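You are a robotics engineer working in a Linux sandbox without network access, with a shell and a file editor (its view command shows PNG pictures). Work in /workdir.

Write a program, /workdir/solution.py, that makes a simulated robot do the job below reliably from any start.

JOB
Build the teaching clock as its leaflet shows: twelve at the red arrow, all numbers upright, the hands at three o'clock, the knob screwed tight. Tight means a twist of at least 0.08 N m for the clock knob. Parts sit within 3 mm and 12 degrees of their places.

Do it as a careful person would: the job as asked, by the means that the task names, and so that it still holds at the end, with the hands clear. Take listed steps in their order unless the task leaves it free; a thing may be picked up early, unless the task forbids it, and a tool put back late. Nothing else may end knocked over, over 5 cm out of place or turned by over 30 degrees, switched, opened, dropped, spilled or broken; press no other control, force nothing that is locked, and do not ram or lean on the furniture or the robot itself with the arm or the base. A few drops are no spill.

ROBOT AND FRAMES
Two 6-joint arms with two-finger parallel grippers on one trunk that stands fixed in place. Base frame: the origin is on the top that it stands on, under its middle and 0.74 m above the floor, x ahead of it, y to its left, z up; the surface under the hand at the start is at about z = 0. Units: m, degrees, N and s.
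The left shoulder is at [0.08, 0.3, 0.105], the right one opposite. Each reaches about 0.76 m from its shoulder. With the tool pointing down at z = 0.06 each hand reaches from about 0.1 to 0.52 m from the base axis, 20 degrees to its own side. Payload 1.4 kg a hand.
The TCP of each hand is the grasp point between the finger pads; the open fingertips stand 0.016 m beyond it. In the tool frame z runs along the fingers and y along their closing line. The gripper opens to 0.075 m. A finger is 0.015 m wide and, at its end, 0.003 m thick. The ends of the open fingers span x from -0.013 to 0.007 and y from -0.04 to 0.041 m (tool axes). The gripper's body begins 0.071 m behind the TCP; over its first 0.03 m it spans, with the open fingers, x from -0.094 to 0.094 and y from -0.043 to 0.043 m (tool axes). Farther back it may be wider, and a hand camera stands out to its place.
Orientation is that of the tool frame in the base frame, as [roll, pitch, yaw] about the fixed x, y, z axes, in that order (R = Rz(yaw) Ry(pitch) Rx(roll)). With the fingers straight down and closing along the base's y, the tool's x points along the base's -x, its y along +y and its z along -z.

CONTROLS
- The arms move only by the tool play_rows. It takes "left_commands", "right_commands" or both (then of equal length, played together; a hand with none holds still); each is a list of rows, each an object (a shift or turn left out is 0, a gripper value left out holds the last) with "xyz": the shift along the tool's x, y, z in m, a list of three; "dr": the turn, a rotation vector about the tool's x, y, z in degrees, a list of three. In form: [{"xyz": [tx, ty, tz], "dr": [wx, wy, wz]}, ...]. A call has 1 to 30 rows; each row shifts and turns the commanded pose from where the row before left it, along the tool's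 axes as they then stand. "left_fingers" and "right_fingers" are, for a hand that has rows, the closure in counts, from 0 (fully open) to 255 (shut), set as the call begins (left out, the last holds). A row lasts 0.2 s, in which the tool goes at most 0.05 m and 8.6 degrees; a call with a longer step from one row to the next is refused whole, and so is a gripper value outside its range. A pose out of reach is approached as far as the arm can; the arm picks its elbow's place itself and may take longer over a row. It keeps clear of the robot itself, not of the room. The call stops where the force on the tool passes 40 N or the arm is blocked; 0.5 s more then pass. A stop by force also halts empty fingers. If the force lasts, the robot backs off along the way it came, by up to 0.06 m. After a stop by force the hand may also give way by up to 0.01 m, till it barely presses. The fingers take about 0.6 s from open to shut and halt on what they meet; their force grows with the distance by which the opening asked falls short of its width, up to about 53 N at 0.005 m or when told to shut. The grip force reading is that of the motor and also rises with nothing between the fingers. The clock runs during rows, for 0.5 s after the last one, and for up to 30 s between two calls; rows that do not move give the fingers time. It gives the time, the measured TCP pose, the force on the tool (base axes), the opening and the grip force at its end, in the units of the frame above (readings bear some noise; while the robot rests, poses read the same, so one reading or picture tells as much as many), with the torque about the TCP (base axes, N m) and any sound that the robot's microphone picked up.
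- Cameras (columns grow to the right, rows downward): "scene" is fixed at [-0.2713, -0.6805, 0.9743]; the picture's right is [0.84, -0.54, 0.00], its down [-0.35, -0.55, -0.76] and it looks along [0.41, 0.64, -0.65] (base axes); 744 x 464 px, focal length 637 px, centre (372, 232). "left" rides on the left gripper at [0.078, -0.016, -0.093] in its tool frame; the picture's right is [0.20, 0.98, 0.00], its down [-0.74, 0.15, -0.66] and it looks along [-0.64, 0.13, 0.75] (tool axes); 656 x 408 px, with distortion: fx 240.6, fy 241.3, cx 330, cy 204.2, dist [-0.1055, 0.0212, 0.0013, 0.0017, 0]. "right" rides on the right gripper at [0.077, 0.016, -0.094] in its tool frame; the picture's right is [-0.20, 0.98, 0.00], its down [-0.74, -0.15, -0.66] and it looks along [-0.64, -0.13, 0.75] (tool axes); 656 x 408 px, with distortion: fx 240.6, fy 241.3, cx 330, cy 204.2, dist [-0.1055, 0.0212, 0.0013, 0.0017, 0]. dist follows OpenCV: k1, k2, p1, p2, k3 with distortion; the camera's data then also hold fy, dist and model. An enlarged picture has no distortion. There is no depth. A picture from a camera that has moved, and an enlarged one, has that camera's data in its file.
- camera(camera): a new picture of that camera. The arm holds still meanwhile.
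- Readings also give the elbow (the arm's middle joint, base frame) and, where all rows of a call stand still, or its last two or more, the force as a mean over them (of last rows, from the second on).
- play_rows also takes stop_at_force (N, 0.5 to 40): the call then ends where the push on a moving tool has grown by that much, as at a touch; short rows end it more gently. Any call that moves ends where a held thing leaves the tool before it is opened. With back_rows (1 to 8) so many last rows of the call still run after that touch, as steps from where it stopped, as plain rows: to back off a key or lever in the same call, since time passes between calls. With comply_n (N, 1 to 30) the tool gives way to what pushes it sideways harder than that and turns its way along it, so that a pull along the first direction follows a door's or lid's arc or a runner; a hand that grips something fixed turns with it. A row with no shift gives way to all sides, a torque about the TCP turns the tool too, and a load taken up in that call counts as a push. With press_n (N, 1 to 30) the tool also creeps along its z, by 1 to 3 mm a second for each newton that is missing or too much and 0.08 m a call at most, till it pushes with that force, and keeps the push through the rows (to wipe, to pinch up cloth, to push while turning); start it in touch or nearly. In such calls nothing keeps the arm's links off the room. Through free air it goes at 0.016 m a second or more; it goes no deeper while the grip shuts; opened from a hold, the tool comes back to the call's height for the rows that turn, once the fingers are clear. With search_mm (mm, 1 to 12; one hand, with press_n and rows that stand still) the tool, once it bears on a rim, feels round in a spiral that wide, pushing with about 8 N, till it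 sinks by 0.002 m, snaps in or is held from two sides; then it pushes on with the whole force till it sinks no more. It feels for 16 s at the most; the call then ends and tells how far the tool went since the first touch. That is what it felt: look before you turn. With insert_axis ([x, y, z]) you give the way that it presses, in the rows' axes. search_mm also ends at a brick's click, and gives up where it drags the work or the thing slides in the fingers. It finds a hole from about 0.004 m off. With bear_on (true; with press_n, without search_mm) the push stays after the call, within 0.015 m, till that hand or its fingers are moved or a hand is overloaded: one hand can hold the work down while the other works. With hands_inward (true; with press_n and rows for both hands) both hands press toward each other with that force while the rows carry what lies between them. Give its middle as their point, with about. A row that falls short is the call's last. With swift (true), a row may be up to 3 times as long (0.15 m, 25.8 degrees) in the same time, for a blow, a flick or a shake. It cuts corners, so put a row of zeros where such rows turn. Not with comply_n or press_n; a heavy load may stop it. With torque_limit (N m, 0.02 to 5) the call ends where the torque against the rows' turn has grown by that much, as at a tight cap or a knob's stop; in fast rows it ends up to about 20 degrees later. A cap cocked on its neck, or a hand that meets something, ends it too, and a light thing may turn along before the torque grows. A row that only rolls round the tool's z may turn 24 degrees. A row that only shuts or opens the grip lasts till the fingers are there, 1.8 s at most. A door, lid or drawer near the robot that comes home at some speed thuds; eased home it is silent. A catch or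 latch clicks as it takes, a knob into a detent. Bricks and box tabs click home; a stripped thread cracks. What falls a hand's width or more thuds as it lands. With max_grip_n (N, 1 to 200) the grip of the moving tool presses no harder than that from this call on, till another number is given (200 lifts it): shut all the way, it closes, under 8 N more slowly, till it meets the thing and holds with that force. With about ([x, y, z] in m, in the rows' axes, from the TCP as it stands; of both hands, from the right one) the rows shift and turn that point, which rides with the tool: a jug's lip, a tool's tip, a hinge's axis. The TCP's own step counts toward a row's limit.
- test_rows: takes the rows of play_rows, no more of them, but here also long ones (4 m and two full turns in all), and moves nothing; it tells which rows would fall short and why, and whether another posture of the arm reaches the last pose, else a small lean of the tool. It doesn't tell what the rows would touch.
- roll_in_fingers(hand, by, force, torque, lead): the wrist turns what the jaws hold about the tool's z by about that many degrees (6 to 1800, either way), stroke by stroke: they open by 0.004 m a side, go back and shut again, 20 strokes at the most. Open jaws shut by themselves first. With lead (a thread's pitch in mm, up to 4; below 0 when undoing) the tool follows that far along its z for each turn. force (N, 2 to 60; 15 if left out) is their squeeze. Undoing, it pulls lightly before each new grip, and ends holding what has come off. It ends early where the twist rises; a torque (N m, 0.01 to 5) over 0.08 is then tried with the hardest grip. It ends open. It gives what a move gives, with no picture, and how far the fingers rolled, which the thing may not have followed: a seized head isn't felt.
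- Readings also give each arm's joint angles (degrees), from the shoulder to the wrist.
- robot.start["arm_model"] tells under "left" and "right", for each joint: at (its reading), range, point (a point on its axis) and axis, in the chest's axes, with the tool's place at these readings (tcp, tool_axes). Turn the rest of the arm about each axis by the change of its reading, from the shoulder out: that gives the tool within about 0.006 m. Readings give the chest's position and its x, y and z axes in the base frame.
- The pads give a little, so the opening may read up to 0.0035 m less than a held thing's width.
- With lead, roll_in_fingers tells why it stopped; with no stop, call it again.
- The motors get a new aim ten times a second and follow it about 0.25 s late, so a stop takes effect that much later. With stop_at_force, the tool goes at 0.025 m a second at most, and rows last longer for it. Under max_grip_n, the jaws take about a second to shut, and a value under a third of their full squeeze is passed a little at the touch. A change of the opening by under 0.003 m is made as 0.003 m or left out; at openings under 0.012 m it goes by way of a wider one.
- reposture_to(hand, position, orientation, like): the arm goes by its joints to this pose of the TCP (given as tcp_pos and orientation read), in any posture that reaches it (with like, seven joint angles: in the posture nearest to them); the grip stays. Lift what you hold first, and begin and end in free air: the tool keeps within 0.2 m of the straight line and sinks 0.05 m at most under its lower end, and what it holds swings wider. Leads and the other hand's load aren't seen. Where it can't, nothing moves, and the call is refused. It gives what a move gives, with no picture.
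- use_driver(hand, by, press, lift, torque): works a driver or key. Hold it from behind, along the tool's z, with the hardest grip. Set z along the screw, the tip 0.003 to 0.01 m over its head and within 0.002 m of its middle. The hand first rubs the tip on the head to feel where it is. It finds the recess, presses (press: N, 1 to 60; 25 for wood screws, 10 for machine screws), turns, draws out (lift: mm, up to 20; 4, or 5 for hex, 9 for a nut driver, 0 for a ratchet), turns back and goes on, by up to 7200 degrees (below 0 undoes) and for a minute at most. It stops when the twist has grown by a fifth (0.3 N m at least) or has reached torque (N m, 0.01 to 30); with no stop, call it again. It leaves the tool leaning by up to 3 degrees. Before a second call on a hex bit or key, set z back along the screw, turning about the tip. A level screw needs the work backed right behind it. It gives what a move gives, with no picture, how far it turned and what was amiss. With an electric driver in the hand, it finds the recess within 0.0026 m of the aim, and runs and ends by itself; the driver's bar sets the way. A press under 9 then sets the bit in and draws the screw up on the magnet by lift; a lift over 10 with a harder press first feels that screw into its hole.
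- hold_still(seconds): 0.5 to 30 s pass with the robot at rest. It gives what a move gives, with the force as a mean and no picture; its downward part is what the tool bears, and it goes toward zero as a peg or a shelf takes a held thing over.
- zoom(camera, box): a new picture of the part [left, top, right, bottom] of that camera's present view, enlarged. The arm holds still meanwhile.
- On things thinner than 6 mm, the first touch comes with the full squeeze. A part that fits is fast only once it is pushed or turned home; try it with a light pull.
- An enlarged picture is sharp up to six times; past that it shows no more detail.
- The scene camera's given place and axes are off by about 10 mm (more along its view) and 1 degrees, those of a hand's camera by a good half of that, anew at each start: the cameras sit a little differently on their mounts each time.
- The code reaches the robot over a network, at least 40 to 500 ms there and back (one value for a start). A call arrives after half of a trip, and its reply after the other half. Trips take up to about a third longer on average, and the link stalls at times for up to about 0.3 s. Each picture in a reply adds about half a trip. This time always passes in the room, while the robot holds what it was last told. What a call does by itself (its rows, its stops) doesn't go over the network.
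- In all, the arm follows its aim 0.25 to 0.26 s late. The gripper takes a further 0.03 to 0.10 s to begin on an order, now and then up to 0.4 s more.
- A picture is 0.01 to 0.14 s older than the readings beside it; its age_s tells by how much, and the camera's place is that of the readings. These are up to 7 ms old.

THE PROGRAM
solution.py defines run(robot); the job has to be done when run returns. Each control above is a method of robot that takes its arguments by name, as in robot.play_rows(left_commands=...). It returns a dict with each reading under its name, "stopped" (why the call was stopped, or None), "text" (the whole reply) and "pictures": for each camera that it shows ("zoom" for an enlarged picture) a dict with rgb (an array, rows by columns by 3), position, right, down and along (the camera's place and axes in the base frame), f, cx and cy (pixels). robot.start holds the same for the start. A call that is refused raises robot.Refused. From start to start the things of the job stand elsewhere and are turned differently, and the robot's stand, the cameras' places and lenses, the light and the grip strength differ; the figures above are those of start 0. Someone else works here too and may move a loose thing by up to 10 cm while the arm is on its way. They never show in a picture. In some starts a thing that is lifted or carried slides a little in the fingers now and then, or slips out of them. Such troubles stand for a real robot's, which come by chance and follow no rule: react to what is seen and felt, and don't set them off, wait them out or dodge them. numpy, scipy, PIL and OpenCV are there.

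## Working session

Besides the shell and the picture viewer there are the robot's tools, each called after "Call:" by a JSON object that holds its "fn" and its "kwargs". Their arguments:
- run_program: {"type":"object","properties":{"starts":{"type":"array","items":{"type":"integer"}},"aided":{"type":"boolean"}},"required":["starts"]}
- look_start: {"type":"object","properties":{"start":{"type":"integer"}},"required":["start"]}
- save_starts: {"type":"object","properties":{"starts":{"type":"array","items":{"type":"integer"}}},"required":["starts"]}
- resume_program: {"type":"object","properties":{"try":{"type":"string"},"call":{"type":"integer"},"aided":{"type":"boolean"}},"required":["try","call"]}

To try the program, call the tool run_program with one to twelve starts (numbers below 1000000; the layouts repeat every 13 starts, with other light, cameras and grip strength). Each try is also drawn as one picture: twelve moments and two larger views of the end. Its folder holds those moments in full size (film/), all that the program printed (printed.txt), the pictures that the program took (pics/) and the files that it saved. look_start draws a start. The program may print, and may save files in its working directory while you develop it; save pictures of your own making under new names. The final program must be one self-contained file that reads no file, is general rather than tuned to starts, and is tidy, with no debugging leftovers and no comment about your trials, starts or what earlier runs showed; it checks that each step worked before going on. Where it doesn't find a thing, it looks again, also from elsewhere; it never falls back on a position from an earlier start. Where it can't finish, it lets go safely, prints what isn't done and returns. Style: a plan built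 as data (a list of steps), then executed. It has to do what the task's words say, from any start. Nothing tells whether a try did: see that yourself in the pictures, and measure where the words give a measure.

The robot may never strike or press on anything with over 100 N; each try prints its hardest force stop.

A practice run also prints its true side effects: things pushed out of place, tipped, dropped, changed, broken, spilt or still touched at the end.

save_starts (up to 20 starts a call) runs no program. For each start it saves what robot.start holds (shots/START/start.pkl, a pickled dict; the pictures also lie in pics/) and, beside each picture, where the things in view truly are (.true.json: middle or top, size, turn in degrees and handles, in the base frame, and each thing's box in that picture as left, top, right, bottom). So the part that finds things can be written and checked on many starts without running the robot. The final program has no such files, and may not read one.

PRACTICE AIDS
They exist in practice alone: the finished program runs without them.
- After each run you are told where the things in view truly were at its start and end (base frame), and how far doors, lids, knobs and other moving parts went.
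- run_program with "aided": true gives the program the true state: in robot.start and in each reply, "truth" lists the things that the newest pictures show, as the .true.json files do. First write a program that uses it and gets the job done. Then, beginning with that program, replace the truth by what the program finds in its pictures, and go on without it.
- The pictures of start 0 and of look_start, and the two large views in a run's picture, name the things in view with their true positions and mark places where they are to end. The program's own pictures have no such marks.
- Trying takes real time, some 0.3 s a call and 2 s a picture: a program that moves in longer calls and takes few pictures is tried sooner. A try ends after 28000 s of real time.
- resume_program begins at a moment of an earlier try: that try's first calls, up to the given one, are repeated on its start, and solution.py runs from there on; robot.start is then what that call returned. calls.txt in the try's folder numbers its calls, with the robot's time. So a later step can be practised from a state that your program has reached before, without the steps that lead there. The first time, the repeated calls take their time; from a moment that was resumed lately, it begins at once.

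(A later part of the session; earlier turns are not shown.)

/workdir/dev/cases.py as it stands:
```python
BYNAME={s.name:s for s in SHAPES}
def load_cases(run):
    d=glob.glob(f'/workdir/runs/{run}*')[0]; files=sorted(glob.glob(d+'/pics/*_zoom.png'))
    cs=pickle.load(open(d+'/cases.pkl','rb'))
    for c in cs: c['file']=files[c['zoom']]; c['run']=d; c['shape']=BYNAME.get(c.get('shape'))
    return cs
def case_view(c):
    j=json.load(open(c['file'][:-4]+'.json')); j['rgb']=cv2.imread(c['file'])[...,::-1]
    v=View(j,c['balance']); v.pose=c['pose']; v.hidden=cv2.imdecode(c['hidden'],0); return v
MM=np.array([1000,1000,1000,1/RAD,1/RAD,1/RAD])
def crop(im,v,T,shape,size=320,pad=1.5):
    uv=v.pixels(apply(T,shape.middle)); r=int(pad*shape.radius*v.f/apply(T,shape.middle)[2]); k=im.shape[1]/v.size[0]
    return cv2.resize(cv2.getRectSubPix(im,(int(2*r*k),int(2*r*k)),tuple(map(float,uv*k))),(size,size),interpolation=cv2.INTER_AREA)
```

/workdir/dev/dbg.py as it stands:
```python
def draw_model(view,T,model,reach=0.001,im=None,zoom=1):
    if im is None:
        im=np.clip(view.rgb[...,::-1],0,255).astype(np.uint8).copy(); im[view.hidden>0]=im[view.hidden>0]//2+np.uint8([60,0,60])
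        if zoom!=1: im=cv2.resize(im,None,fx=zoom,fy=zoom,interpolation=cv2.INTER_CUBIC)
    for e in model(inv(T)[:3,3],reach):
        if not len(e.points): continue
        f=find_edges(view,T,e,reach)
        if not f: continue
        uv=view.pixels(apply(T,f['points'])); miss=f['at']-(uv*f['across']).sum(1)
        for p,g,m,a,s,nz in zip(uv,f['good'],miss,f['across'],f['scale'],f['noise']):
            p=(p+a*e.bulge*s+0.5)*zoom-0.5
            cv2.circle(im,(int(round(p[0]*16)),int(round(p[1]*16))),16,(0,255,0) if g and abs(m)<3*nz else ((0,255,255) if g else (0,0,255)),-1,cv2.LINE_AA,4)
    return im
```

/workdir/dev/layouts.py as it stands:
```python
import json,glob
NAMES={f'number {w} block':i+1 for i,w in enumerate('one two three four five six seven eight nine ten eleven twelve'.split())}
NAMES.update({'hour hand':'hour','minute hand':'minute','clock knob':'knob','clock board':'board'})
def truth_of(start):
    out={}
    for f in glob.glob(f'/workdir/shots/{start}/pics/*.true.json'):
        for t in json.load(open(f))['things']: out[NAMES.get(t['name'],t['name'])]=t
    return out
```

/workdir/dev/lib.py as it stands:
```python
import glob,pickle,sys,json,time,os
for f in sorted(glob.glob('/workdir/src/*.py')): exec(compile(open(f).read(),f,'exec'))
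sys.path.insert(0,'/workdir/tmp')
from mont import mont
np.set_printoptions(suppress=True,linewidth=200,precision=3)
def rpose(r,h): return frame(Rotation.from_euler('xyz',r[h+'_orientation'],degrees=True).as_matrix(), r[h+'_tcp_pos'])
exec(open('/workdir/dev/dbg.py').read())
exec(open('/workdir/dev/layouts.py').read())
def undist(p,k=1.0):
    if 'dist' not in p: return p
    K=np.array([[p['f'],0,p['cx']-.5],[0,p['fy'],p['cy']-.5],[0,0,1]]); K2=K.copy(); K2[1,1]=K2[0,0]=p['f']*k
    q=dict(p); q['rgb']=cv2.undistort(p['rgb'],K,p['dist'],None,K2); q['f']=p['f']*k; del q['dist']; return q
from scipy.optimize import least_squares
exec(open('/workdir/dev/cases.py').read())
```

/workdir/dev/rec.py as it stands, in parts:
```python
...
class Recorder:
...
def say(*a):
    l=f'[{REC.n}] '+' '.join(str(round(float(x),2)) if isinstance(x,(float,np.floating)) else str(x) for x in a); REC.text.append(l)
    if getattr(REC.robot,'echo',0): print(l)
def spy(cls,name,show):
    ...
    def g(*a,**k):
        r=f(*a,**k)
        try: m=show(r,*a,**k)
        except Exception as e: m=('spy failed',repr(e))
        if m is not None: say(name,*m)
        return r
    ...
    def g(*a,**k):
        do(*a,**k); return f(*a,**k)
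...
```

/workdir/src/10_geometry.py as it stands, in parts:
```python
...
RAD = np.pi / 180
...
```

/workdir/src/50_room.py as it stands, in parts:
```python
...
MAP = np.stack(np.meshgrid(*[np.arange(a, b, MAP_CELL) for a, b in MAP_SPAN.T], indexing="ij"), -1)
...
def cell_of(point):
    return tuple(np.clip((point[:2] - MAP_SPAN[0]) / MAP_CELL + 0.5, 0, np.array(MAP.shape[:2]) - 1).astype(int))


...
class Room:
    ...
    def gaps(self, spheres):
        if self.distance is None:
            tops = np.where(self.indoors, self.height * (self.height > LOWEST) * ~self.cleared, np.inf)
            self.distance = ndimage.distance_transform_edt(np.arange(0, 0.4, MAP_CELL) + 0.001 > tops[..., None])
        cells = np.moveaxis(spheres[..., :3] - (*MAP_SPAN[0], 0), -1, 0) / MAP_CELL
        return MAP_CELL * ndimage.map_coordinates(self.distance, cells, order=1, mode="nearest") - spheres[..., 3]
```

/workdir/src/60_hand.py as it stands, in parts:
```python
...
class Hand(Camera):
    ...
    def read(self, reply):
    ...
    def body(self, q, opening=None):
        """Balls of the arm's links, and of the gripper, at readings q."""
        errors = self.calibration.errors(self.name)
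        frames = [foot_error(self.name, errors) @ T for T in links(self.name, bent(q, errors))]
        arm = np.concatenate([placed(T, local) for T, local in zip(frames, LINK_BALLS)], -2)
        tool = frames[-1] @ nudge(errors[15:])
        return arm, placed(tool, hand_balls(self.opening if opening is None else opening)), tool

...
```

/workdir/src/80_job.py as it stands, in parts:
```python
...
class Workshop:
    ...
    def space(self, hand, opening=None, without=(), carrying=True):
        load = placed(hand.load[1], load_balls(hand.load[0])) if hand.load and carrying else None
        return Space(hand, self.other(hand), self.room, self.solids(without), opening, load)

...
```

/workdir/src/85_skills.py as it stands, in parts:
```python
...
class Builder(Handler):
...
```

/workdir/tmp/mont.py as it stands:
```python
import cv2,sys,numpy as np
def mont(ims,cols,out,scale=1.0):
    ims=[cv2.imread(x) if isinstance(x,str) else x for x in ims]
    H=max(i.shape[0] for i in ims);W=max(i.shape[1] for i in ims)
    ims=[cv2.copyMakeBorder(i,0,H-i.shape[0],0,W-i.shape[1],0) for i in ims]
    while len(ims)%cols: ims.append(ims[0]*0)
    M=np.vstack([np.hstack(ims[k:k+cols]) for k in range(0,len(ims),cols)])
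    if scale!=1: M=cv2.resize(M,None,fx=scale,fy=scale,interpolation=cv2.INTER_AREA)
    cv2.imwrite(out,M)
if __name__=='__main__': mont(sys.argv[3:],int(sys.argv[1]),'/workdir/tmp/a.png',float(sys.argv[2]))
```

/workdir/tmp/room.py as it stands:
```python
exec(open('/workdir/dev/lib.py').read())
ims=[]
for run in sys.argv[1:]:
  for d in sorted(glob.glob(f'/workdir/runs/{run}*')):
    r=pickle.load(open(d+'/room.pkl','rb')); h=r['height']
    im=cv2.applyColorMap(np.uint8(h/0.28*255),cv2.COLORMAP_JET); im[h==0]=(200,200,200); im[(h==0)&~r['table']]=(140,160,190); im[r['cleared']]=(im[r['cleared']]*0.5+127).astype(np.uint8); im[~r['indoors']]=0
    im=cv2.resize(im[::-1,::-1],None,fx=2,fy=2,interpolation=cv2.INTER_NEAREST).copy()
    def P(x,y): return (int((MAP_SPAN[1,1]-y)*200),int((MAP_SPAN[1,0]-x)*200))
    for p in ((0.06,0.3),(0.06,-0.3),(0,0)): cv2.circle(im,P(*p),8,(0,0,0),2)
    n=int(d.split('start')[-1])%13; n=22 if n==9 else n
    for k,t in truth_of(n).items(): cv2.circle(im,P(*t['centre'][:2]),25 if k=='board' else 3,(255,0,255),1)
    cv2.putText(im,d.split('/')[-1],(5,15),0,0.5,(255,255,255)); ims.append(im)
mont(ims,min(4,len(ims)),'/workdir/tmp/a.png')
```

Call:
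{"fn": "run_program", "kwargs": {"starts": [4,22,5,7], "aided": true}}

```text
start 4: the program ran to its end; ended at 93 s after 65 calls; force stops 0; side effects: none; picture: runs/018_start4/film.png
truly, at the start (base frame, m): clock board middle [0.418, 0.078, 0.025], turned -24.0 degrees; number one block middle [0.63, -0.259, 0.013], turned -97.0 degrees; number two block middle [0.175, -0.255, 0.013], turned 113.0 degrees; number three block middle [0.645, 0.157, 0.013], turned -144.0 degrees; number four block middle [0.213, -0.18, 0.013], turned 104.0 degrees; number five block middle [0.446, -0.179, 0.013], turned 61.0 degrees; number six block middle [0.701, 0.043, 0.013], turned 147.0 degrees; number seven block middle [0.098, -0.142, 0.013], turned 161.0 degrees; number eight block middle [0.664, -0.082, 0.013], turned 74.0 degrees; number nine block middle [0.214, 0.017, 0.013], turned -150.0 degrees; number ten block middle [0.326, -0.173, 0.013], turned 106.0 degrees; number eleven block middle [0.025, -0.144, 0.013], turned -113.0 degrees; number twelve block middle [0.088, 0.024, 0.013], turned 45.0 degrees; hour hand middle [0.211, -0.071, 0.005], turned -177.0 degrees; minute hand middle [0.779, 0.078, 0.005], turned 13.0 degrees; clock knob middle [0.214, 0.196, 0.008], turned -13.0 degrees
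truly, at the end (base frame, m): clock board middle [0.418, 0.078, 0.025], turned -24.0 degrees; number one block middle [0.63, -0.259, 0.013], turned -97.0 degrees; number two block middle [0.175, -0.255, 0.013], turned 113.0 degrees; number three block middle [0.645, 0.157, 0.013], turned -144.0 degrees; number four block middle [0.213, -0.18, 0.013], turned 104.0 degrees; number five block middle [0.446, -0.179, 0.013], turned 61.0 degrees; number six block middle [0.701, 0.043, 0.013], turned 147.0 degrees; number seven block middle [0.098, -0.142, 0.013], turned 161.0 degrees; number eight block middle [0.664, -0.082, 0.013], turned 74.0 degrees; number nine block middle [0.214, 0.017, 0.013], turned -150.0 degrees; number ten block middle [0.326, -0.173, 0.013], turned 106.0 degrees; number eleven block middle [0.025, -0.144, 0.013], turned -113.0 degrees; number twelve block middle [0.088, 0.024, 0.013], turned 45.0 degrees; hour hand middle [0.211, -0.071, 0.005], turned -177.0 degrees; minute hand middle [0.779, 0.078, 0.005], turned 13.0 degrees; clock knob middle [0.214, 0.196, 0.008], turned -13.0 degrees
b'] strangers [('blue', [77.0, 8.0]), ('blue', [101.0, -3.0]), ('green', [23.0, -18.0]), ('grey', [82.0, 4.0]), ('grey', [76.0, 0.0])]
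[48] follow right 2 q [-46. -22.  70.  79.  90.  -0.] miss [-0.1 -3.1 -0.6]
[49] look scene
[50] recognise blue [  3.2 -14.2] ('block 11', 1.99, 0.99)
[50] note block 11 err [ 2.8  2.5 -4.8] yaw -1 tilt 0 0
[51] recognise blue [ 45.2 -17.9] ('block 5', 2.0, 1.0)
[51] note block 5 err [ 3.5 -0.2 -4.4] yaw -1 tilt 0 0
[52] recognise blue [79.   6.8] ('minute hand', 1.79, 0.96)
[52] note minute hand err [ 8.6 -2.   2.1] yaw -1 tilt 1 0
[53] recognise green [ 22.  -17.8] ('block 4', 1.97, 1.0)
[53] note block 4 err [ 4.6  1.6 -3.5] yaw 0 tilt 0 0
[54] recognise grey [22.2 19.7] ('knob', 1.71, 0.71)
[54] note knob err [10.2  0.4  0.6] yaw -4 tilt 0 0
[56] recognise orange [ 68.1 -37.4] None
[57] recognise red [ 10.5 -14. ] ('block 7', 1.99, 1.0)
[57] note block 7 err [ 2.5  2.5 -5.6] yaw -1 tilt 0 0
[58] recognise red [22.5 -6.8] ('hour hand', 1.87, 0.98)
[58] note hour hand err [ 7.4  1.4 -0. ] yaw -1 tilt 0 0
[59] recognise yellow [22.1  1.8] ('block 9', 1.92, 0.97)
[59] note block 9 err [ 2.8  2.1 -6. ] yaw 1 tilt 1 0
[59] identify scene missing ['block 2', 'block 12'] strangers [('blue', [101.0, -3.0]), ('blue', [85.0, 1.0]), ('grey', [47.0, 12.0]), ('grey', [58.0, 30.0]), ('orange', [19.0, -25.0]), ('orange', [68.0, -37.0]), ('purple', [9.0, 3.0]), ('red', [84.0, -3.0])]
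[60] follow right 3 q [27. 44. 36. 84. 54. 89.] miss [-0.7  1.6  0.5]
[61] look right
[62] recognise orange [ 17.8 -25.2] ('block 2', 1.96, 0.99)
[62] note block 2 err [ 5.   4.4 -0.8] yaw -1 tilt 1 0
[62] identify right missing ['block 12'] strangers [('blue', [101.0, -3.0]), ('blue', [85.0, 1.0]), ('grey', [47.0, 12.0]), ('grey', [58.0, 30.0]), ('orange', [68.0, -37.0]), ('purple', [9.0, 3.0]), ('red', [84.0, -3.0])]
[63] follow right 2 q [ 51.  -5. 118.  41.  67.  82.] miss [-0.1 -0.2  1.1]
[64] look right
[65] recognise purple [8.9 2.8] ('block 12', 2.0, 1.0)
[65] note block 12 err [3.8 3.9 0.4] yaw 1 tilt 0 0
[65] identify right missing [] strangers [('blue', [101.0, -3.0]), ('blue', [85.0, 1.0]), ('grey', [47.0, 12.0]), ('grey', [58.0, 30.0]), ('orange', [68.0, -37.0]), ('red', [84.0, -3.0])]
[65] STEP put the block 1 in its place clock 92.6 cpu 12.91
missing [] bad [] strangers [('blue', [101.0, -3.0]), ('blue', [85.0, 1.0]), ('grey', [47.0, 12.0]), ('grey', [58.0, 30.0]), ('orange', [68.0, -37.0]), ('red', [84.0, -3.0])]
65 calls 45 pics 13 cpu; []

start 22: the program ran to its end; ended at 110 s after 66 calls; force stops 0; side effects: none; picture: runs/018_start22/film.png
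truly, at the start (base frame, m): clock board middle [0.344, -0.075, 0.025], turned -5.0 degrees; number one block middle [0.279, 0.129, 0.013], turned -122.0 degrees; number two block middle [0.736, -0.039, 0.013], turned -17.0 degrees; number three block middle [0.163, 0.132, 0.013], turned 100.0 degrees; number four block middle [0.453, 0.143, 0.013], turned 166.0 degrees; number five block middle [0.168, -0.116, 0.013], turned -40.0 degrees; number six block middle [0.359, 0.129, 0.013], turned 168.0 degrees; number seven block middle [0.598, 0.074, 0.013], turned -83.0 degrees; number eight block middle [0.08, -0.032, 0.013], turned -176.0 degrees; number nine block middle [0.794, 0.075, 0.013], turned -127.0 degrees; number ten block middle [0.232, 0.213, 0.013], turned -77.0 degrees; number eleven block middle [0.428, 0.228, 0.013], turned -117.0 degrees; number twelve block middle [0.553, 0.262, 0.013], turned 63.0 degrees; hour hand middle [0.545, 0.182, 0.005], turned 7.0 degrees; minute hand middle [0.031, 0.103, 0.005], turned 170.0 degrees; clock knob middle [0.566, -0.006, 0.008], turned 148.0 degrees
truly, at the end (base frame, m): clock board middle [0.344, -0.075, 0.025], turned -5.0 degrees; number one block middle [0.279, 0.129, 0.013], turned -122.0 degrees; number two block middle [0.736, -0.039, 0.013], turned -17.0 degrees; number three block middle [0.163, 0.132, 0.013], turned 100.0 degrees; number four block middle [0.453, 0.143, 0.013], turned 166.0 degrees; number five block middle [0.168, -0.116, 0.013], turned -40.0 degrees; number six block middle [0.359, 0.129, 0.013], turned 168.0 degrees; number seven block middle [0.598, 0.074, 0.013], turned -83.0 degrees; number eight block middle [0.08, -0.032, 0.013], turned -176.0 degrees; number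 nine block middle [0.794, 0.075, 0.013], turned -127.0 degrees; number ten block middle [0.232, 0.213, 0.013], turned -77.0 degrees; number eleven block middle [0.428, 0.228, 0.013], turned -117.0 degrees; number twelve block middle [0.553, 0.262, 0.013], turned 63.0 degrees; hour hand middle [0.545, 0.182, 0.005], turned 7.0 degrees; minute hand middle [0.031, 0.103, 0.005], turned 170.0 degrees; clock knob middle [0.566, -0.006, 0.008], turned 148.0 degrees
ecognise purple [54.6 25.8] ('block 12', 1.97, 0.99)
[47] note block 12 err [-7.5 -3.6 -1.5] yaw -1 tilt 0 0
[48] recognise purple [35.1 12.6] ('block 6', 1.96, 0.99)
[48] note block 6 err [-8.1 -0.5 -3.3] yaw 0 tilt 0 0
[49] recognise red [58.9  7. ] ('block 7', 1.98, 0.99)
[49] note block 7 err [-7.8 -3.  -2.4] yaw 0 tilt 0 0
[50] recognise red [53.  16.3] ('hour hand', 1.85, 0.99)
[50] note hour hand err [-8.5 -3.6 -1.2] yaw 0 tilt 0 0
[51] recognise red [27.1 12.8] ('block 1', 1.95, 1.0)
[51] note block 1 err [-9.2  1.1 -3.4] yaw 0 tilt 0 0
[51] identify right missing ['block 2', 'block 3', 'block 8', 'block 9', 'block 11', 'minute hand', 'knob'] strangers [('blue', [42.0, 23.0]), ('grey', [56.0, -1.0]), ('yellow', [16.0, 13.0])]
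[52] follow right 4 q [-29. -22.  70.  79.  82.  -5.] miss [12.4 19.1  3.6]
[53] look scene
[54] recognise blue [ 2.1 11.2] ('minute hand', 1.81, 0.95)
[54] note minute hand err [-9.2  1.5  0.4] yaw -1 tilt 0 0
[55] recognise grey [55.6 -1. ] ('knob', 1.82, 0.82)
[55] note knob err [-13.2  -3.3   1.3] yaw -131 tilt 0 0
[57] recognise yellow [78.3  6.9] ('block 9', 1.88, 0.97)
[57] note block 9 err [-4.2 -7.6 -6.8] yaw -1 tilt 0 0
[58] recognise yellow [15.5 13.1] ('block 3', 1.96, 1.0)
[58] note block 3 err [-6.7 -1.  -4.7] yaw 0 tilt 0 0
[58] identify scene missing ['block 2', 'block 8', 'block 11'] strangers [('blue', [42.0, 23.0]), ('grey', [38.0, -3.0]), ('grey', [18.0, -25.0]), ('orange', [7.0, -3.0])]
[59] follow right 2 q [60.  2. 72. 76. 86. 99.] miss [12.9 -1.4 -0.5]
[60] look right
[61] recognise blue [41.9 22.6] ('block 11', 1.99, 0.99)
[61] note block 11 err [-7.3 -1.4 -3.2] yaw -1 tilt 0 0
[62] recognise orange [ 6.8 -3.4] ('block 8', 1.89, 0.96)
[62] note block 8 err [-10.3  -0.   -1. ] yaw -1 tilt 0 0
[62] identify right missing ['block 2'] strangers [('grey', [38.0, -3.0]), ('grey', [18.0, -25.0]), ('orange', [71.0, -5.0])]
[63] follow right 2 q [-29. -21.  69.  84.  82.  -3.] miss [ 3.  25.4 -7.5]
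[64] follow left 4 q [21. 46. 44. 35. 83. 84.] miss [0.3 0.4 1.3]
[65] look left
[66] recognise orange [72.9 -4.7] ('block 2', 2.01, 1.0)
[66] note block 2 err [-7.6 -7.8 -0.2] yaw -2 tilt 1 0
[66] identify left missing [] strangers [('grey', [38.0, -3.0]), ('grey', [18.0, -25.0])]
[66] STEP put the block 1 in its place clock 109.4 cpu 12.74
missing [] bad [('knob', 'err', array([-13.2,  -3.3,   1.3]), 'yaw', -131, 'tilt', 0, 0)] strangers [('grey', [38.0, -3.0]), ('grey', [18.0, -25.0])]
66 calls 45 pics 13 cpu; []

start 5: the program ran to its end; ended at 109 s after 69 calls; force stops 0; side effects: none; picture: runs/018_start5/film.png
truly, at the start (base frame, m): clock board middle [0.289, 0.383, 0.025], turned -86.0 degrees; number one block middle [0.322, 0.142, 0.013], turned 49.0 degrees; number two block middle [0.379, 0.646, 0.013], turned -46.0 degrees; number three block middle [0.218, 0.197, 0.013], turned 55.0 degrees; number four block middle [0.255, 0.751, 0.013], turned 31.0 degrees; number five block middle [0.475, 0.197, 0.013], turned -51.0 degrees; number six block middle [0.445, 0.057, 0.013], turned -35.0 degrees; number seven block middle [0.281, 0.573, 0.013], turned -152.0 degrees; number eight block middle [0.323, 0.209, 0.013], turned 72.0 degrees; number nine block middle [0.042, 0.438, 0.013], turned -110.0 degrees; number ten block middle [0.364, -0.015, 0.013], turned -55.0 degrees; number eleven block middle [0.501, 0.512, 0.013], turned 31.0 degrees; number twelve block middle [0.37, 0.581, 0.013], turned 74.0 degrees; hour hand middle [0.089, 0.549, 0.005], turned 176.0 degrees; minute hand middle [0.24, 0.008, 0.005], turned -101.0 degrees; clock knob middle [0.385, 0.806, 0.008], turned -46.0 degrees
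truly, at the end (base frame, m): clock board middle [0.289, 0.383, 0.025], turned -86.0 degrees; number one block middle [0.322, 0.142, 0.013], turned 49.0 degrees; number two block middle [0.379, 0.646, 0.013], turned -46.0 degrees; number three block middle [0.218, 0.197, 0.013], turned 55.0 degrees; number four block middle [0.255, 0.751, 0.013], turned 31.0 degrees; number five block middle [0.475, 0.197, 0.013], turned -51.0 degrees; number six block middle [0.445, 0.057, 0.013], turned -35.0 degrees; number seven block middle [0.281, 0.573, 0.013], turned -152.0 degrees; number eight block middle [0.323, 0.209, 0.013], turned 72.0 degrees; number nine block middle [0.042, 0.438, 0.013], turned -110.0 degrees; number ten block middle [0.364, -0.015, 0.013], turned -55.0 degrees; number eleven block middle [0.501, 0.512, 0.013], turned 31.0 degrees; number twelve block middle [0.37, 0.581, 0.013], turned 74.0 degrees; hour hand middle [0.089, 0.549, 0.005], turned 176.0 degrees; minute hand middle [0.24, 0.008, 0.005], turned -101.0 degrees; clock knob middle [0.385, 0.806, 0.008], turned -46.0 degrees
lt 0 0
[46] recognise purple [37.3 58.1] ('block 12', 1.97, 0.98)
[46] note block 12 err [ 3.3  2.7 -2.4] yaw 0 tilt 1 0
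[47] recognise red [ 9.4 54.8] ('hour hand', 1.71, 0.93)
[47] note hour hand err [ 3.9  2.  -0.7] yaw 1 tilt 0 0
[48] recognise red [28.4 57.3] ('block 7', 1.99, 1.0)
[48] note block 7 err [ 4.7  4.7 -3.7] yaw 1 tilt 0 0
[48] identify right missing ['block 1', 'block 3', 'block 4', 'block 6', 'block 9', 'block 10', 'minute hand'] strangers [('green', [26.0, 75.0]), ('yellow', [23.0, 21.0])]
[49] follow right 3 q [-61. -22.  69.  81.  89.  -0.] miss [-1.2  0.6  2. ]
[50] look scene
[51] recognise blue [23.4  1. ] ('minute hand', 1.75, 0.94)
[51] note minute hand err [2.7 1.7 0.4] yaw 0 tilt 0 0
[52] recognise green [36.8 -1.2] ('block 10', 1.94, 1.0)
[52] note block 10 err [ 5.5  3.  -5.6] yaw 0 tilt 0 0
[53] recognise purple [44.8  5.9] ('block 6', 1.98, 1.0)
[53] note block 6 err [ 4.5  3.  -4.5] yaw 0 tilt 0 0
[54] recognise red [32.5 14.4] ('block 1', 1.96, 0.99)
[54] note block 1 err [ 4.9  3.5 -5.1] yaw 0 tilt 1 0
[55] recognise yellow [22.2 19.8] ('block 3', 1.98, 1.0)
[55] note block 3 err [ 5.5  3.7 -6.4] yaw 0 tilt 1 0
[55] identify scene missing ['block 4', 'block 9'] strangers [('green', [26.0, 75.0]), ('blue', [24.0, -8.0])]
[57] follow right 2 q [77. 24. 52. 75. 66. 25.] miss [-1.6 -0.7  0.2]
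[58] look right
[59] recognise green [25.5 74.7] ('block 4', 1.93, 0.96)
[59] note block 4 err [ 2.4  2.9 -4. ] yaw 0 tilt 0 0
[59] identify right missing ['block 9'] strangers [('blue', [24.0, -8.0])]
[60] follow right 2 q [ 86.   2.  74.  76.  95. -90.] miss [ 0.9  1.  -0.1]
[61] look right
[61] identify right missing ['block 9'] strangers [('blue', [24.0, -8.0])]
[63] follow right 4 q [82.  5. 81. 57. 79. 87.] miss [ 0.3 -0.1 -0.7]
[64] look right
[64] identify right missing ['block 9'] strangers [('blue', [24.0, -8.0])]
[65] follow right 3 q [-59. -22.  70.  80.  91.   1.] miss [1.5 0.1 1.1]
[66] follow left 2 q [-58.  14.  71.  82. 106. -89.] miss [ 1.3 -1.4 -0.4]
[67] look left
[67] identify left missing ['block 9'] strangers [('blue', [24.0, -8.0]), ('yellow', [4.0, 45.0])]
[68] follow left 2 q [-67.  -6. 111.  76. 111. -82.] miss [0.3 2.  0.7]
[69] look left
[69] identify left missing ['block 9'] strangers [('blue', [24.0, -8.0]), ('yellow', [4.0, 45.0])]
[69] STEP put the block 1 in its place clock 108.9 cpu 11.78
missing ['block 9'] bad [] strangers [('blue', [24.0, -8.0]), ('yellow', [4.0, 45.0])]
69 calls 45 pics 12 cpu; []

start 7: the program ran to its end; ended at 100 s after 71 calls; force stops 0; side effects: none; picture: runs/018_start7/film.png
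truly, at the start (base frame, m): clock board middle [0.307, 0.156, 0.025], turned -136.0 degrees; number one block middle [0.017, 0.129, 0.013], turned 156.0 degrees; number two block middle [0.458, 0.397, 0.013], turned 61.0 degrees; number three block middle [0.045, -0.125, 0.013], turned -103.0 degrees; number four block middle [0.615, 0.379, 0.013], turned -74.0 degrees; number five block middle [-0.049, 0.079, 0.013], turned 160.0 degrees; number six block middle [0.131, 0.221, 0.013], turned 56.0 degrees; number seven block middle [0.162, 0.281, 0.013], turned 125.0 degrees; number eight block middle [0.208, -0.008, 0.013], turned -5.0 degrees; number nine block middle [0.312, 0.582, 0.013], turned 33.0 degrees; number ten block middle [0.153, 0.063, 0.013], turned -170.0 degrees; number eleven block middle [0.47, 0.288, 0.013], turned 22.0 degrees; hour hand middle [0.235, 0.501, 0.005], turned 90.0 degrees; minute hand middle [0.099, -0.046, 0.005], turned -125.0 degrees; clock knob middle [0.343, 0.358, 0.008], turned 168.0 degrees; teaching clock leaflet middle [0.59, 0.057, 0.133], turned -133.0 degrees
truly, at the end (base frame, m): clock board middle [0.307, 0.156, 0.025], turned -136.0 degrees; number one block middle [0.017, 0.129, 0.013], turned 156.0 degrees; number two block middle [0.458, 0.397, 0.013], turned 61.0 degrees; number three block middle [0.045, -0.125, 0.013], turned -103.0 degrees; number four block middle [0.615, 0.379, 0.013], turned -74.0 degrees; number five block middle [-0.049, 0.079, 0.013], turned 160.0 degrees; number six block middle [0.131, 0.221, 0.013], turned 56.0 degrees; number seven block middle [0.162, 0.281, 0.013], turned 125.0 degrees; number eight block middle [0.208, -0.008, 0.013], turned -5.0 degrees; number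 nine block middle [0.312, 0.582, 0.013], turned 33.0 degrees; number ten block middle [0.153, 0.063, 0.013], turned -170.0 degrees; number eleven block middle [0.47, 0.288, 0.013], turned 22.0 degrees; hour hand middle [0.235, 0.501, 0.005], turned 90.0 degrees; minute hand middle [0.099, -0.046, 0.005], turned -125.0 degrees; clock knob middle [0.343, 0.358, 0.008], turned 168.0 degrees; teaching clock leaflet middle [0.59, 0.057, 0.133], turned -133.0 degrees
7', 1.99, 1.0)
[56] note block 7 err [ 9.   2.  -6.7] yaw 0 tilt 0 0
[57] recognise red [ 2.1 12.8] ('block 1', 1.96, 1.0)
[57] note block 1 err [ 7.9  1.2 -5.6] yaw 0 tilt 0 0
[58] recognise yellow [31.5 58. ] ('block 9', 1.91, 0.96)
[58] note block 9 err [ 7.6  0.9 -5. ] yaw 0 tilt 0 0
[59] recognise yellow [  4.9 -12.4] ('block 3', 1.82, 0.93)
[59] note block 3 err [ 8.6  0.5 -6.7] yaw 0 tilt 0 0
[59] identify scene missing ['block 2', 'block 4', 'block 12', 'hour hand', 'knob'] strangers [('green', [61.0, 38.0]), ('grey', [52.0, 11.0]), ('grey', [-0.0, -8.0]), ('grey', [12.0, -37.0]), ('blue', [-10.0, -9.0]), ('grey', [65.0, 54.0]), ('grey', [35.0, 36.0]), ('grey', [37.0, 14.0]), ('grey', [40.0, -3.0]), ('grey', [10.0, 25.0]), ('orange', [46.0, 39.0]), ('red', [24.0, 49.0])]
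[60] follow right 3 q [ 47.  39.  41.  56.  51. 108.] miss [-1.8  0.1  1.1]
[61] look right
[63] recognise grey [34.9 35.9] ('knob', 1.89, 0.89)
[63] note knob err [ 6.6 -0.6  0.4] yaw -163 tilt 0 0
[65] recognise orange [46.4 39.7] ('block 2', 1.98, 1.0)
[65] note block 2 err [ 6.9  1.2 -3.9] yaw -1 tilt 0 0
[66] recognise purple [19.2 37.7] ('block 12', 1.94, 0.99)
[66] note block 12 err [ 6.1  1.2 -3.5] yaw 0 tilt 0 0
[67] recognise red [24.6 49.4] ('hour hand', 1.84, 0.96)
[67] note hour hand err [ 7.4 -1.4  0.1] yaw 0 tilt 0 0
[67] identify right missing ['block 4'] strangers [('green', [61.0, 38.0]), ('grey', [52.0, 11.0]), ('grey', [-0.0, -8.0]), ('grey', [12.0, -37.0]), ('blue', [-10.0, -9.0]), ('grey', [37.0, 14.0]), ('grey', [40.0, -3.0]), ('grey', [10.0, 25.0]), ('grey', [26.0, 13.0]), ('orange', [-12.0, 30.0])]
[68] follow right 3 q [-30. -22.  70.  80.  90.   0.] miss [0.9 0.9 0.4]
[69] follow left 2 q [-23.  52.  41.  53.  59.  67.] miss [-0.7 -0.2  0.8]
[70] look left
[71] recognise green [62.4 37.9] ('block 4', 1.96, 0.94)
[71] note block 4 err [ 7.6 -0.3  2.6] yaw -1 tilt 0 0
[71] identify left missing [] strangers [('grey', [52.0, 11.0]), ('grey', [-0.0, -8.0]), ('grey', [12.0, -37.0]), ('blue', [-10.0, -9.0]), ('grey', [37.0, 14.0]), ('grey', [40.0, -3.0]), ('grey', [10.0, 25.0]), ('grey', [26.0, 13.0]), ('orange', [-12.0, 30.0])]
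[71] STEP put the block 1 in its place clock 100.1 cpu 12.2
missing [] bad [] strangers [('grey', [52.0, 11.0]), ('grey', [-0.0, -8.0]), ('grey', [12.0, -37.0]), ('blue', [-10.0, -9.0]), ('grey', [37.0, 14.0]), ('grey', [40.0, -3.0]), ('grey', [10.0, 25.0]), ('grey', [26.0, 13.0]), ('orange', [-12.0, 30.0])]
71 calls 48 pics 12 cpu; []
```

```bash
cd /workdir; sed -i "s/if getattr(REC.robot,'echo',0): print(l)/if type(REC.robot).__name__=='Dry': print(l)/" dev/rec.py; grep -E "follow|TEXT|STOP" runs/018_start22/trace.txt | cut -c1-150; python - <<'E'
import pickle
st,log=pickle.load(open('/workdir/runs/018_start22/log.pkl','rb'))
for i,(n,k,d) in enumerate(log):
    if n=='play_rows' and 'right_commands' in k: print(i+1,len(k['right_commands']),d['right_joint angles'],d['right_ft_force'],d['right_wrist_torque'],d['right_tcp_pos'])
E
python tmp/room.py 018
```

```text
[4] follow left 2 q [ 0. -5. 76. 80. 90.  1.] miss [-0.2  0.2 -1.1]
[5] follow right 2 q [12. -5. 73. 82. 90. 12.] miss [ 0.4  0.2 -1.3]
[7] follow left 3 q [-60. -22.  90.  80.  90.  -0.] miss [1.3 0.1 0.1]
[8] follow right 2 q [-15. -22.  70.  80.  90.  -0.] miss [-0.7  0.  -0.1]
[11] follow left 4 q [17.  6. 92. 41. 54. 95.] miss [-0.3 -1.2  1. ]
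[15] follow left 2 q [ 54.  11. 100.  26. 104. 102.] miss [-0.3  1.   0.5]
[18] follow left 3 q [ 72.  26.  81.  50. 123. -66.] miss [ 0.4 -0.4  1. ]
[21] follow left 2 q [ 57.  32.  55.  75.  80. -75.] miss [ 1.  -0.4  0.5]
[23] follow left 2 q [ 71.  12. 105.  18. 125. -73.] miss [ 0.3 -0.2 -0.9]
[26] follow left 4 q [-60. -12. 105.  75.  90.   0.] miss [ 0.3 -0.4  0.1]
[27] follow right 2 q [ 49.  20.  46.  84. 109. -93.] miss [-0.1  0.8  0.2]
[31] follow right 2 q [ 72.  -7. 115.  68. 120. -92.] miss [-0.3 -2.1  0.6]
[35] follow right 3 q [ 31. -10. 111.  47.  95. 107.] miss [ 0.1 -0.6 -0.3]
[38] follow right 2 q [ 22.   9. 100.  51.  57.  75.] miss [ 1.2 -0.   0.3]
[40] follow right 3 q [  64.  -16.  135.   13.  118. -102.] miss [ 0.3  0.4 -0.1]
[52] follow right 4 q [-29. -22.  70.  79.  82.  -5.] miss [12.4 19.1  3.6]
[59] follow right 2 q [60.  2. 72. 76. 86. 99.] miss [12.9 -1.4 -0.5]
[63] follow right 2 q [-29. -21.  69.  84.  82.  -3.] miss [ 3.  25.4 -7.5]
[64] follow left 4 q [21. 46. 44. 35. 83. 84.] miss [0.3 0.4 1.3]
5 6 [12.1, -5.1, 0.0, 72.9, 82.3, 89.7, 11.9] [3.7, 0.1, 4.7] [-0.05, 0.06, -0.01] [0.3346, -0.2313, 0.2864]
8 5 [-15.1, -22.0, 0.0, 69.9, 80.3, 89.8, -0.2] [-0.3, -0.2, -4.2] [-0.04, -0.09, 0.06] [0.2769, -0.3583, 0.3756]
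27 20 [49.2, 20.0, 0.0, 46.3, 84.2, 109.1, -93.4] [-3.9, -5.4, -6.4] [0.09, 0.0, 0.01] [0.4065, -0.0446, 0.3186]
31 6 [71.6, -6.7, 0.0, 114.7, 68.4, 120.3, -92.3] [1.5, -3.4, -1.6] [0.06, 0.08, 0.04] [0.2561, -0.0967, 0.1539]
34 30 [40.0, -6.2, 0.0, 102.5, 54.4, 94.1, 63.5] [-1.0, -0.1, -1.7] [0.06, -0.03, 0.07] [0.3052, -0.0586, 0.179]
35 7 [31.2, -9.6, 0.0, 110.6, 46.8, 95.3, 106.9] [2.6, 1.3, 0.1] [-0.03, 0.04, 0.1] [0.3613, -0.0867, 0.1781]
38 6 [21.8, 9.4, 0.0, 100.4, 51.0, 57.5, 74.9] [0.7, 0.9, -0.9] [-0.07, -0.03, -0.03] [0.3534, -0.0479, 0.1547]
40 30 [63.8, -15.8, 0.0, 134.8, 13.0, 117.9, -102.4] [0.7, -0.2, 2.6] [-0.05, 0.05, 0.02] [0.317, -0.0395, 0.1653]
52 29 [-29.1, -22.2, 0.0, 70.2, 78.9, 81.9, -5.0] [5.8, 9.0, -2.2] [-1.4, 0.71, 0.44] [0.2679, -0.393, 0.3793]
59 14 [59.9, 1.9, 0.0, 71.7, 76.4, 86.2, 99.3] [-0.6, -2.2, -4.3] [0.06, -0.03, 0.06] [0.1993, 0.0486, 0.294]
63 14 [-29.1, -21.1, 0.0, 69.2, 83.7, 82.1, -2.8] [9.9, 17.6, -7.2] [-1.56, 0.83, 0.42] [0.2588, -0.387, 0.3673]
```

View /workdir/tmp/a.png

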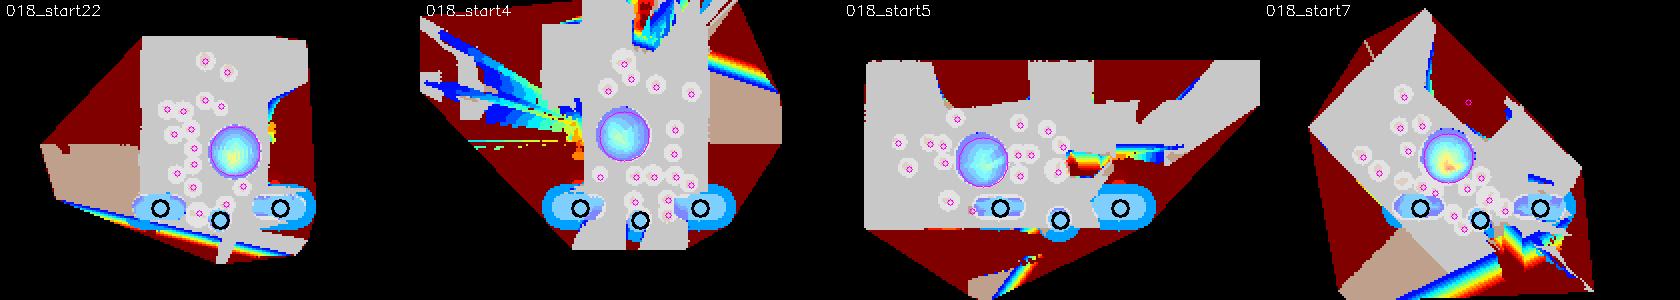

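View /workdir/runs/018_start22/film.png

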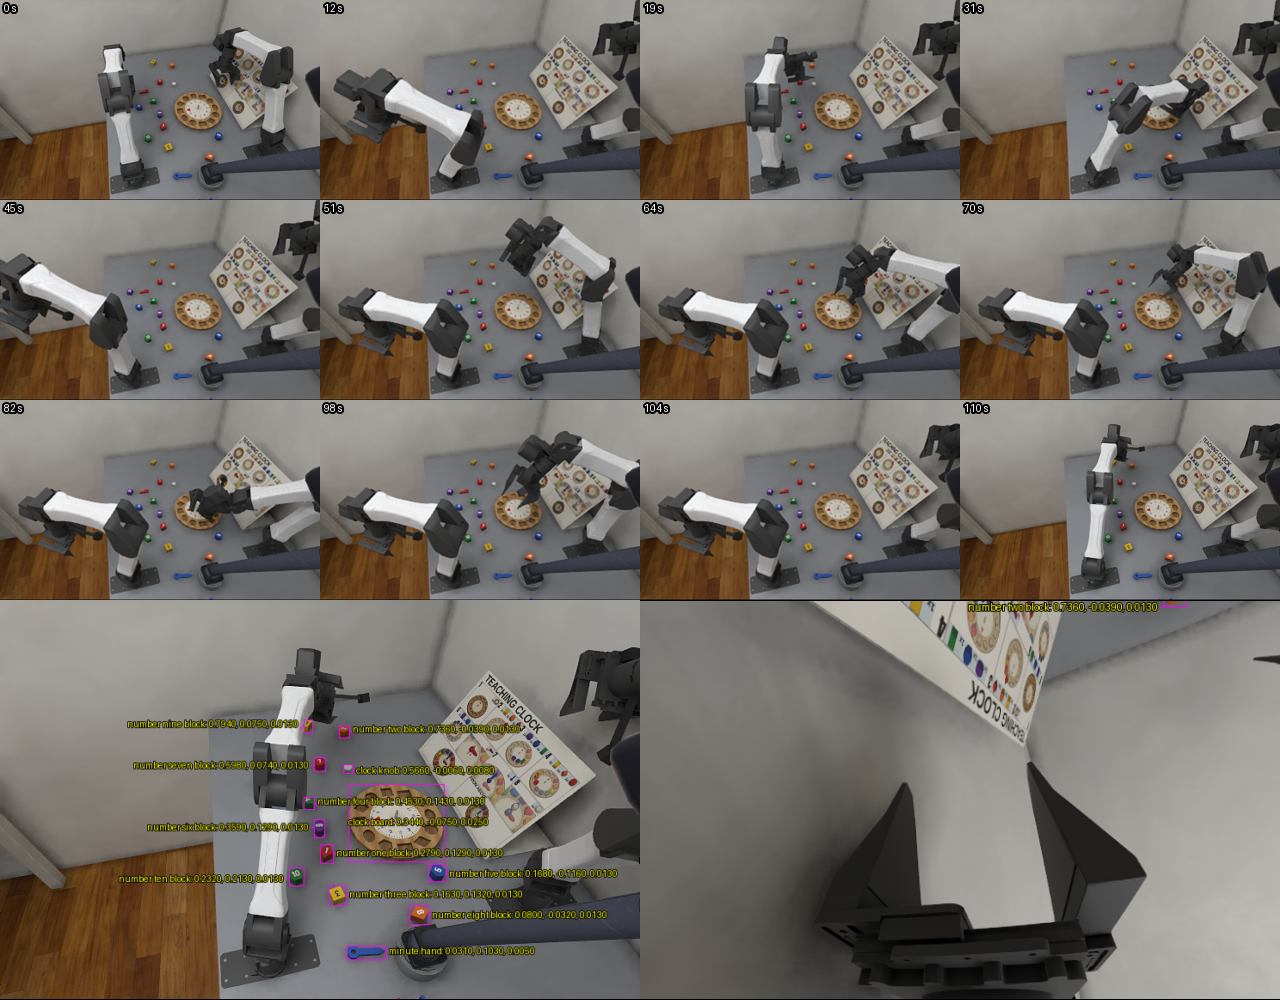

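```bash
cd /workdir; cat > tmp/p1.py <<'E'
exec(open('/workdir/dev/lib.py').read())
class R: pass
r=R(); st,log=pickle.load(open('runs/018_start22/log.pkl','rb')); r.start=st
w=Builder(r); m=pickle.load(open('runs/018_start22/room.pkl','rb')); w.room.height=m['height']; w.room.cleared=m['cleared']; w.room.seen=m['indoors']
h=w.hands[1]
q = RAD * np.array([(turret, -22,70,80, 90, 0) for turret in (-60, -45, -30, -15, 0, 15)])
print(w.space(h).gaps(q)); a,g,t=h.body(q[2]); print((g[:,1]-g[:,3]).min(),(a[:,1]-a[:,3]).min())
for x in (0.06,0.2,0.3,0.5,0.7): i=cell_of(np.array([x,0]))[0]; print(x,MAP[i,m['indoors'][i]][:,1].min())
print(st['right_tcp_pos'],st['right_joint angles'])
E
python tmp/p1.py
```

```text
[[-0.018  0.114  0.046  0.123]
 [-0.007  0.114  0.046  0.123]
 [ 0.03   0.114  0.046  0.123]
 [ 0.028  0.114  0.046  0.123]
 [ 0.027  0.114  0.046  0.123]
 [ 0.028  0.114  0.046  0.123]]
-0.46013967586771254 -0.41839989243891457
0.06 -0.47999999999999954
0.2 -0.46999999999999953
0.3 -0.46999999999999953
0.5 -0.4599999999999995
0.7 -0.4499999999999995
[0.3891, -0.2196, 0.132] [12.1, 24.6, 0.0, 72.9, 82.2, 89.8, 12.0]
```

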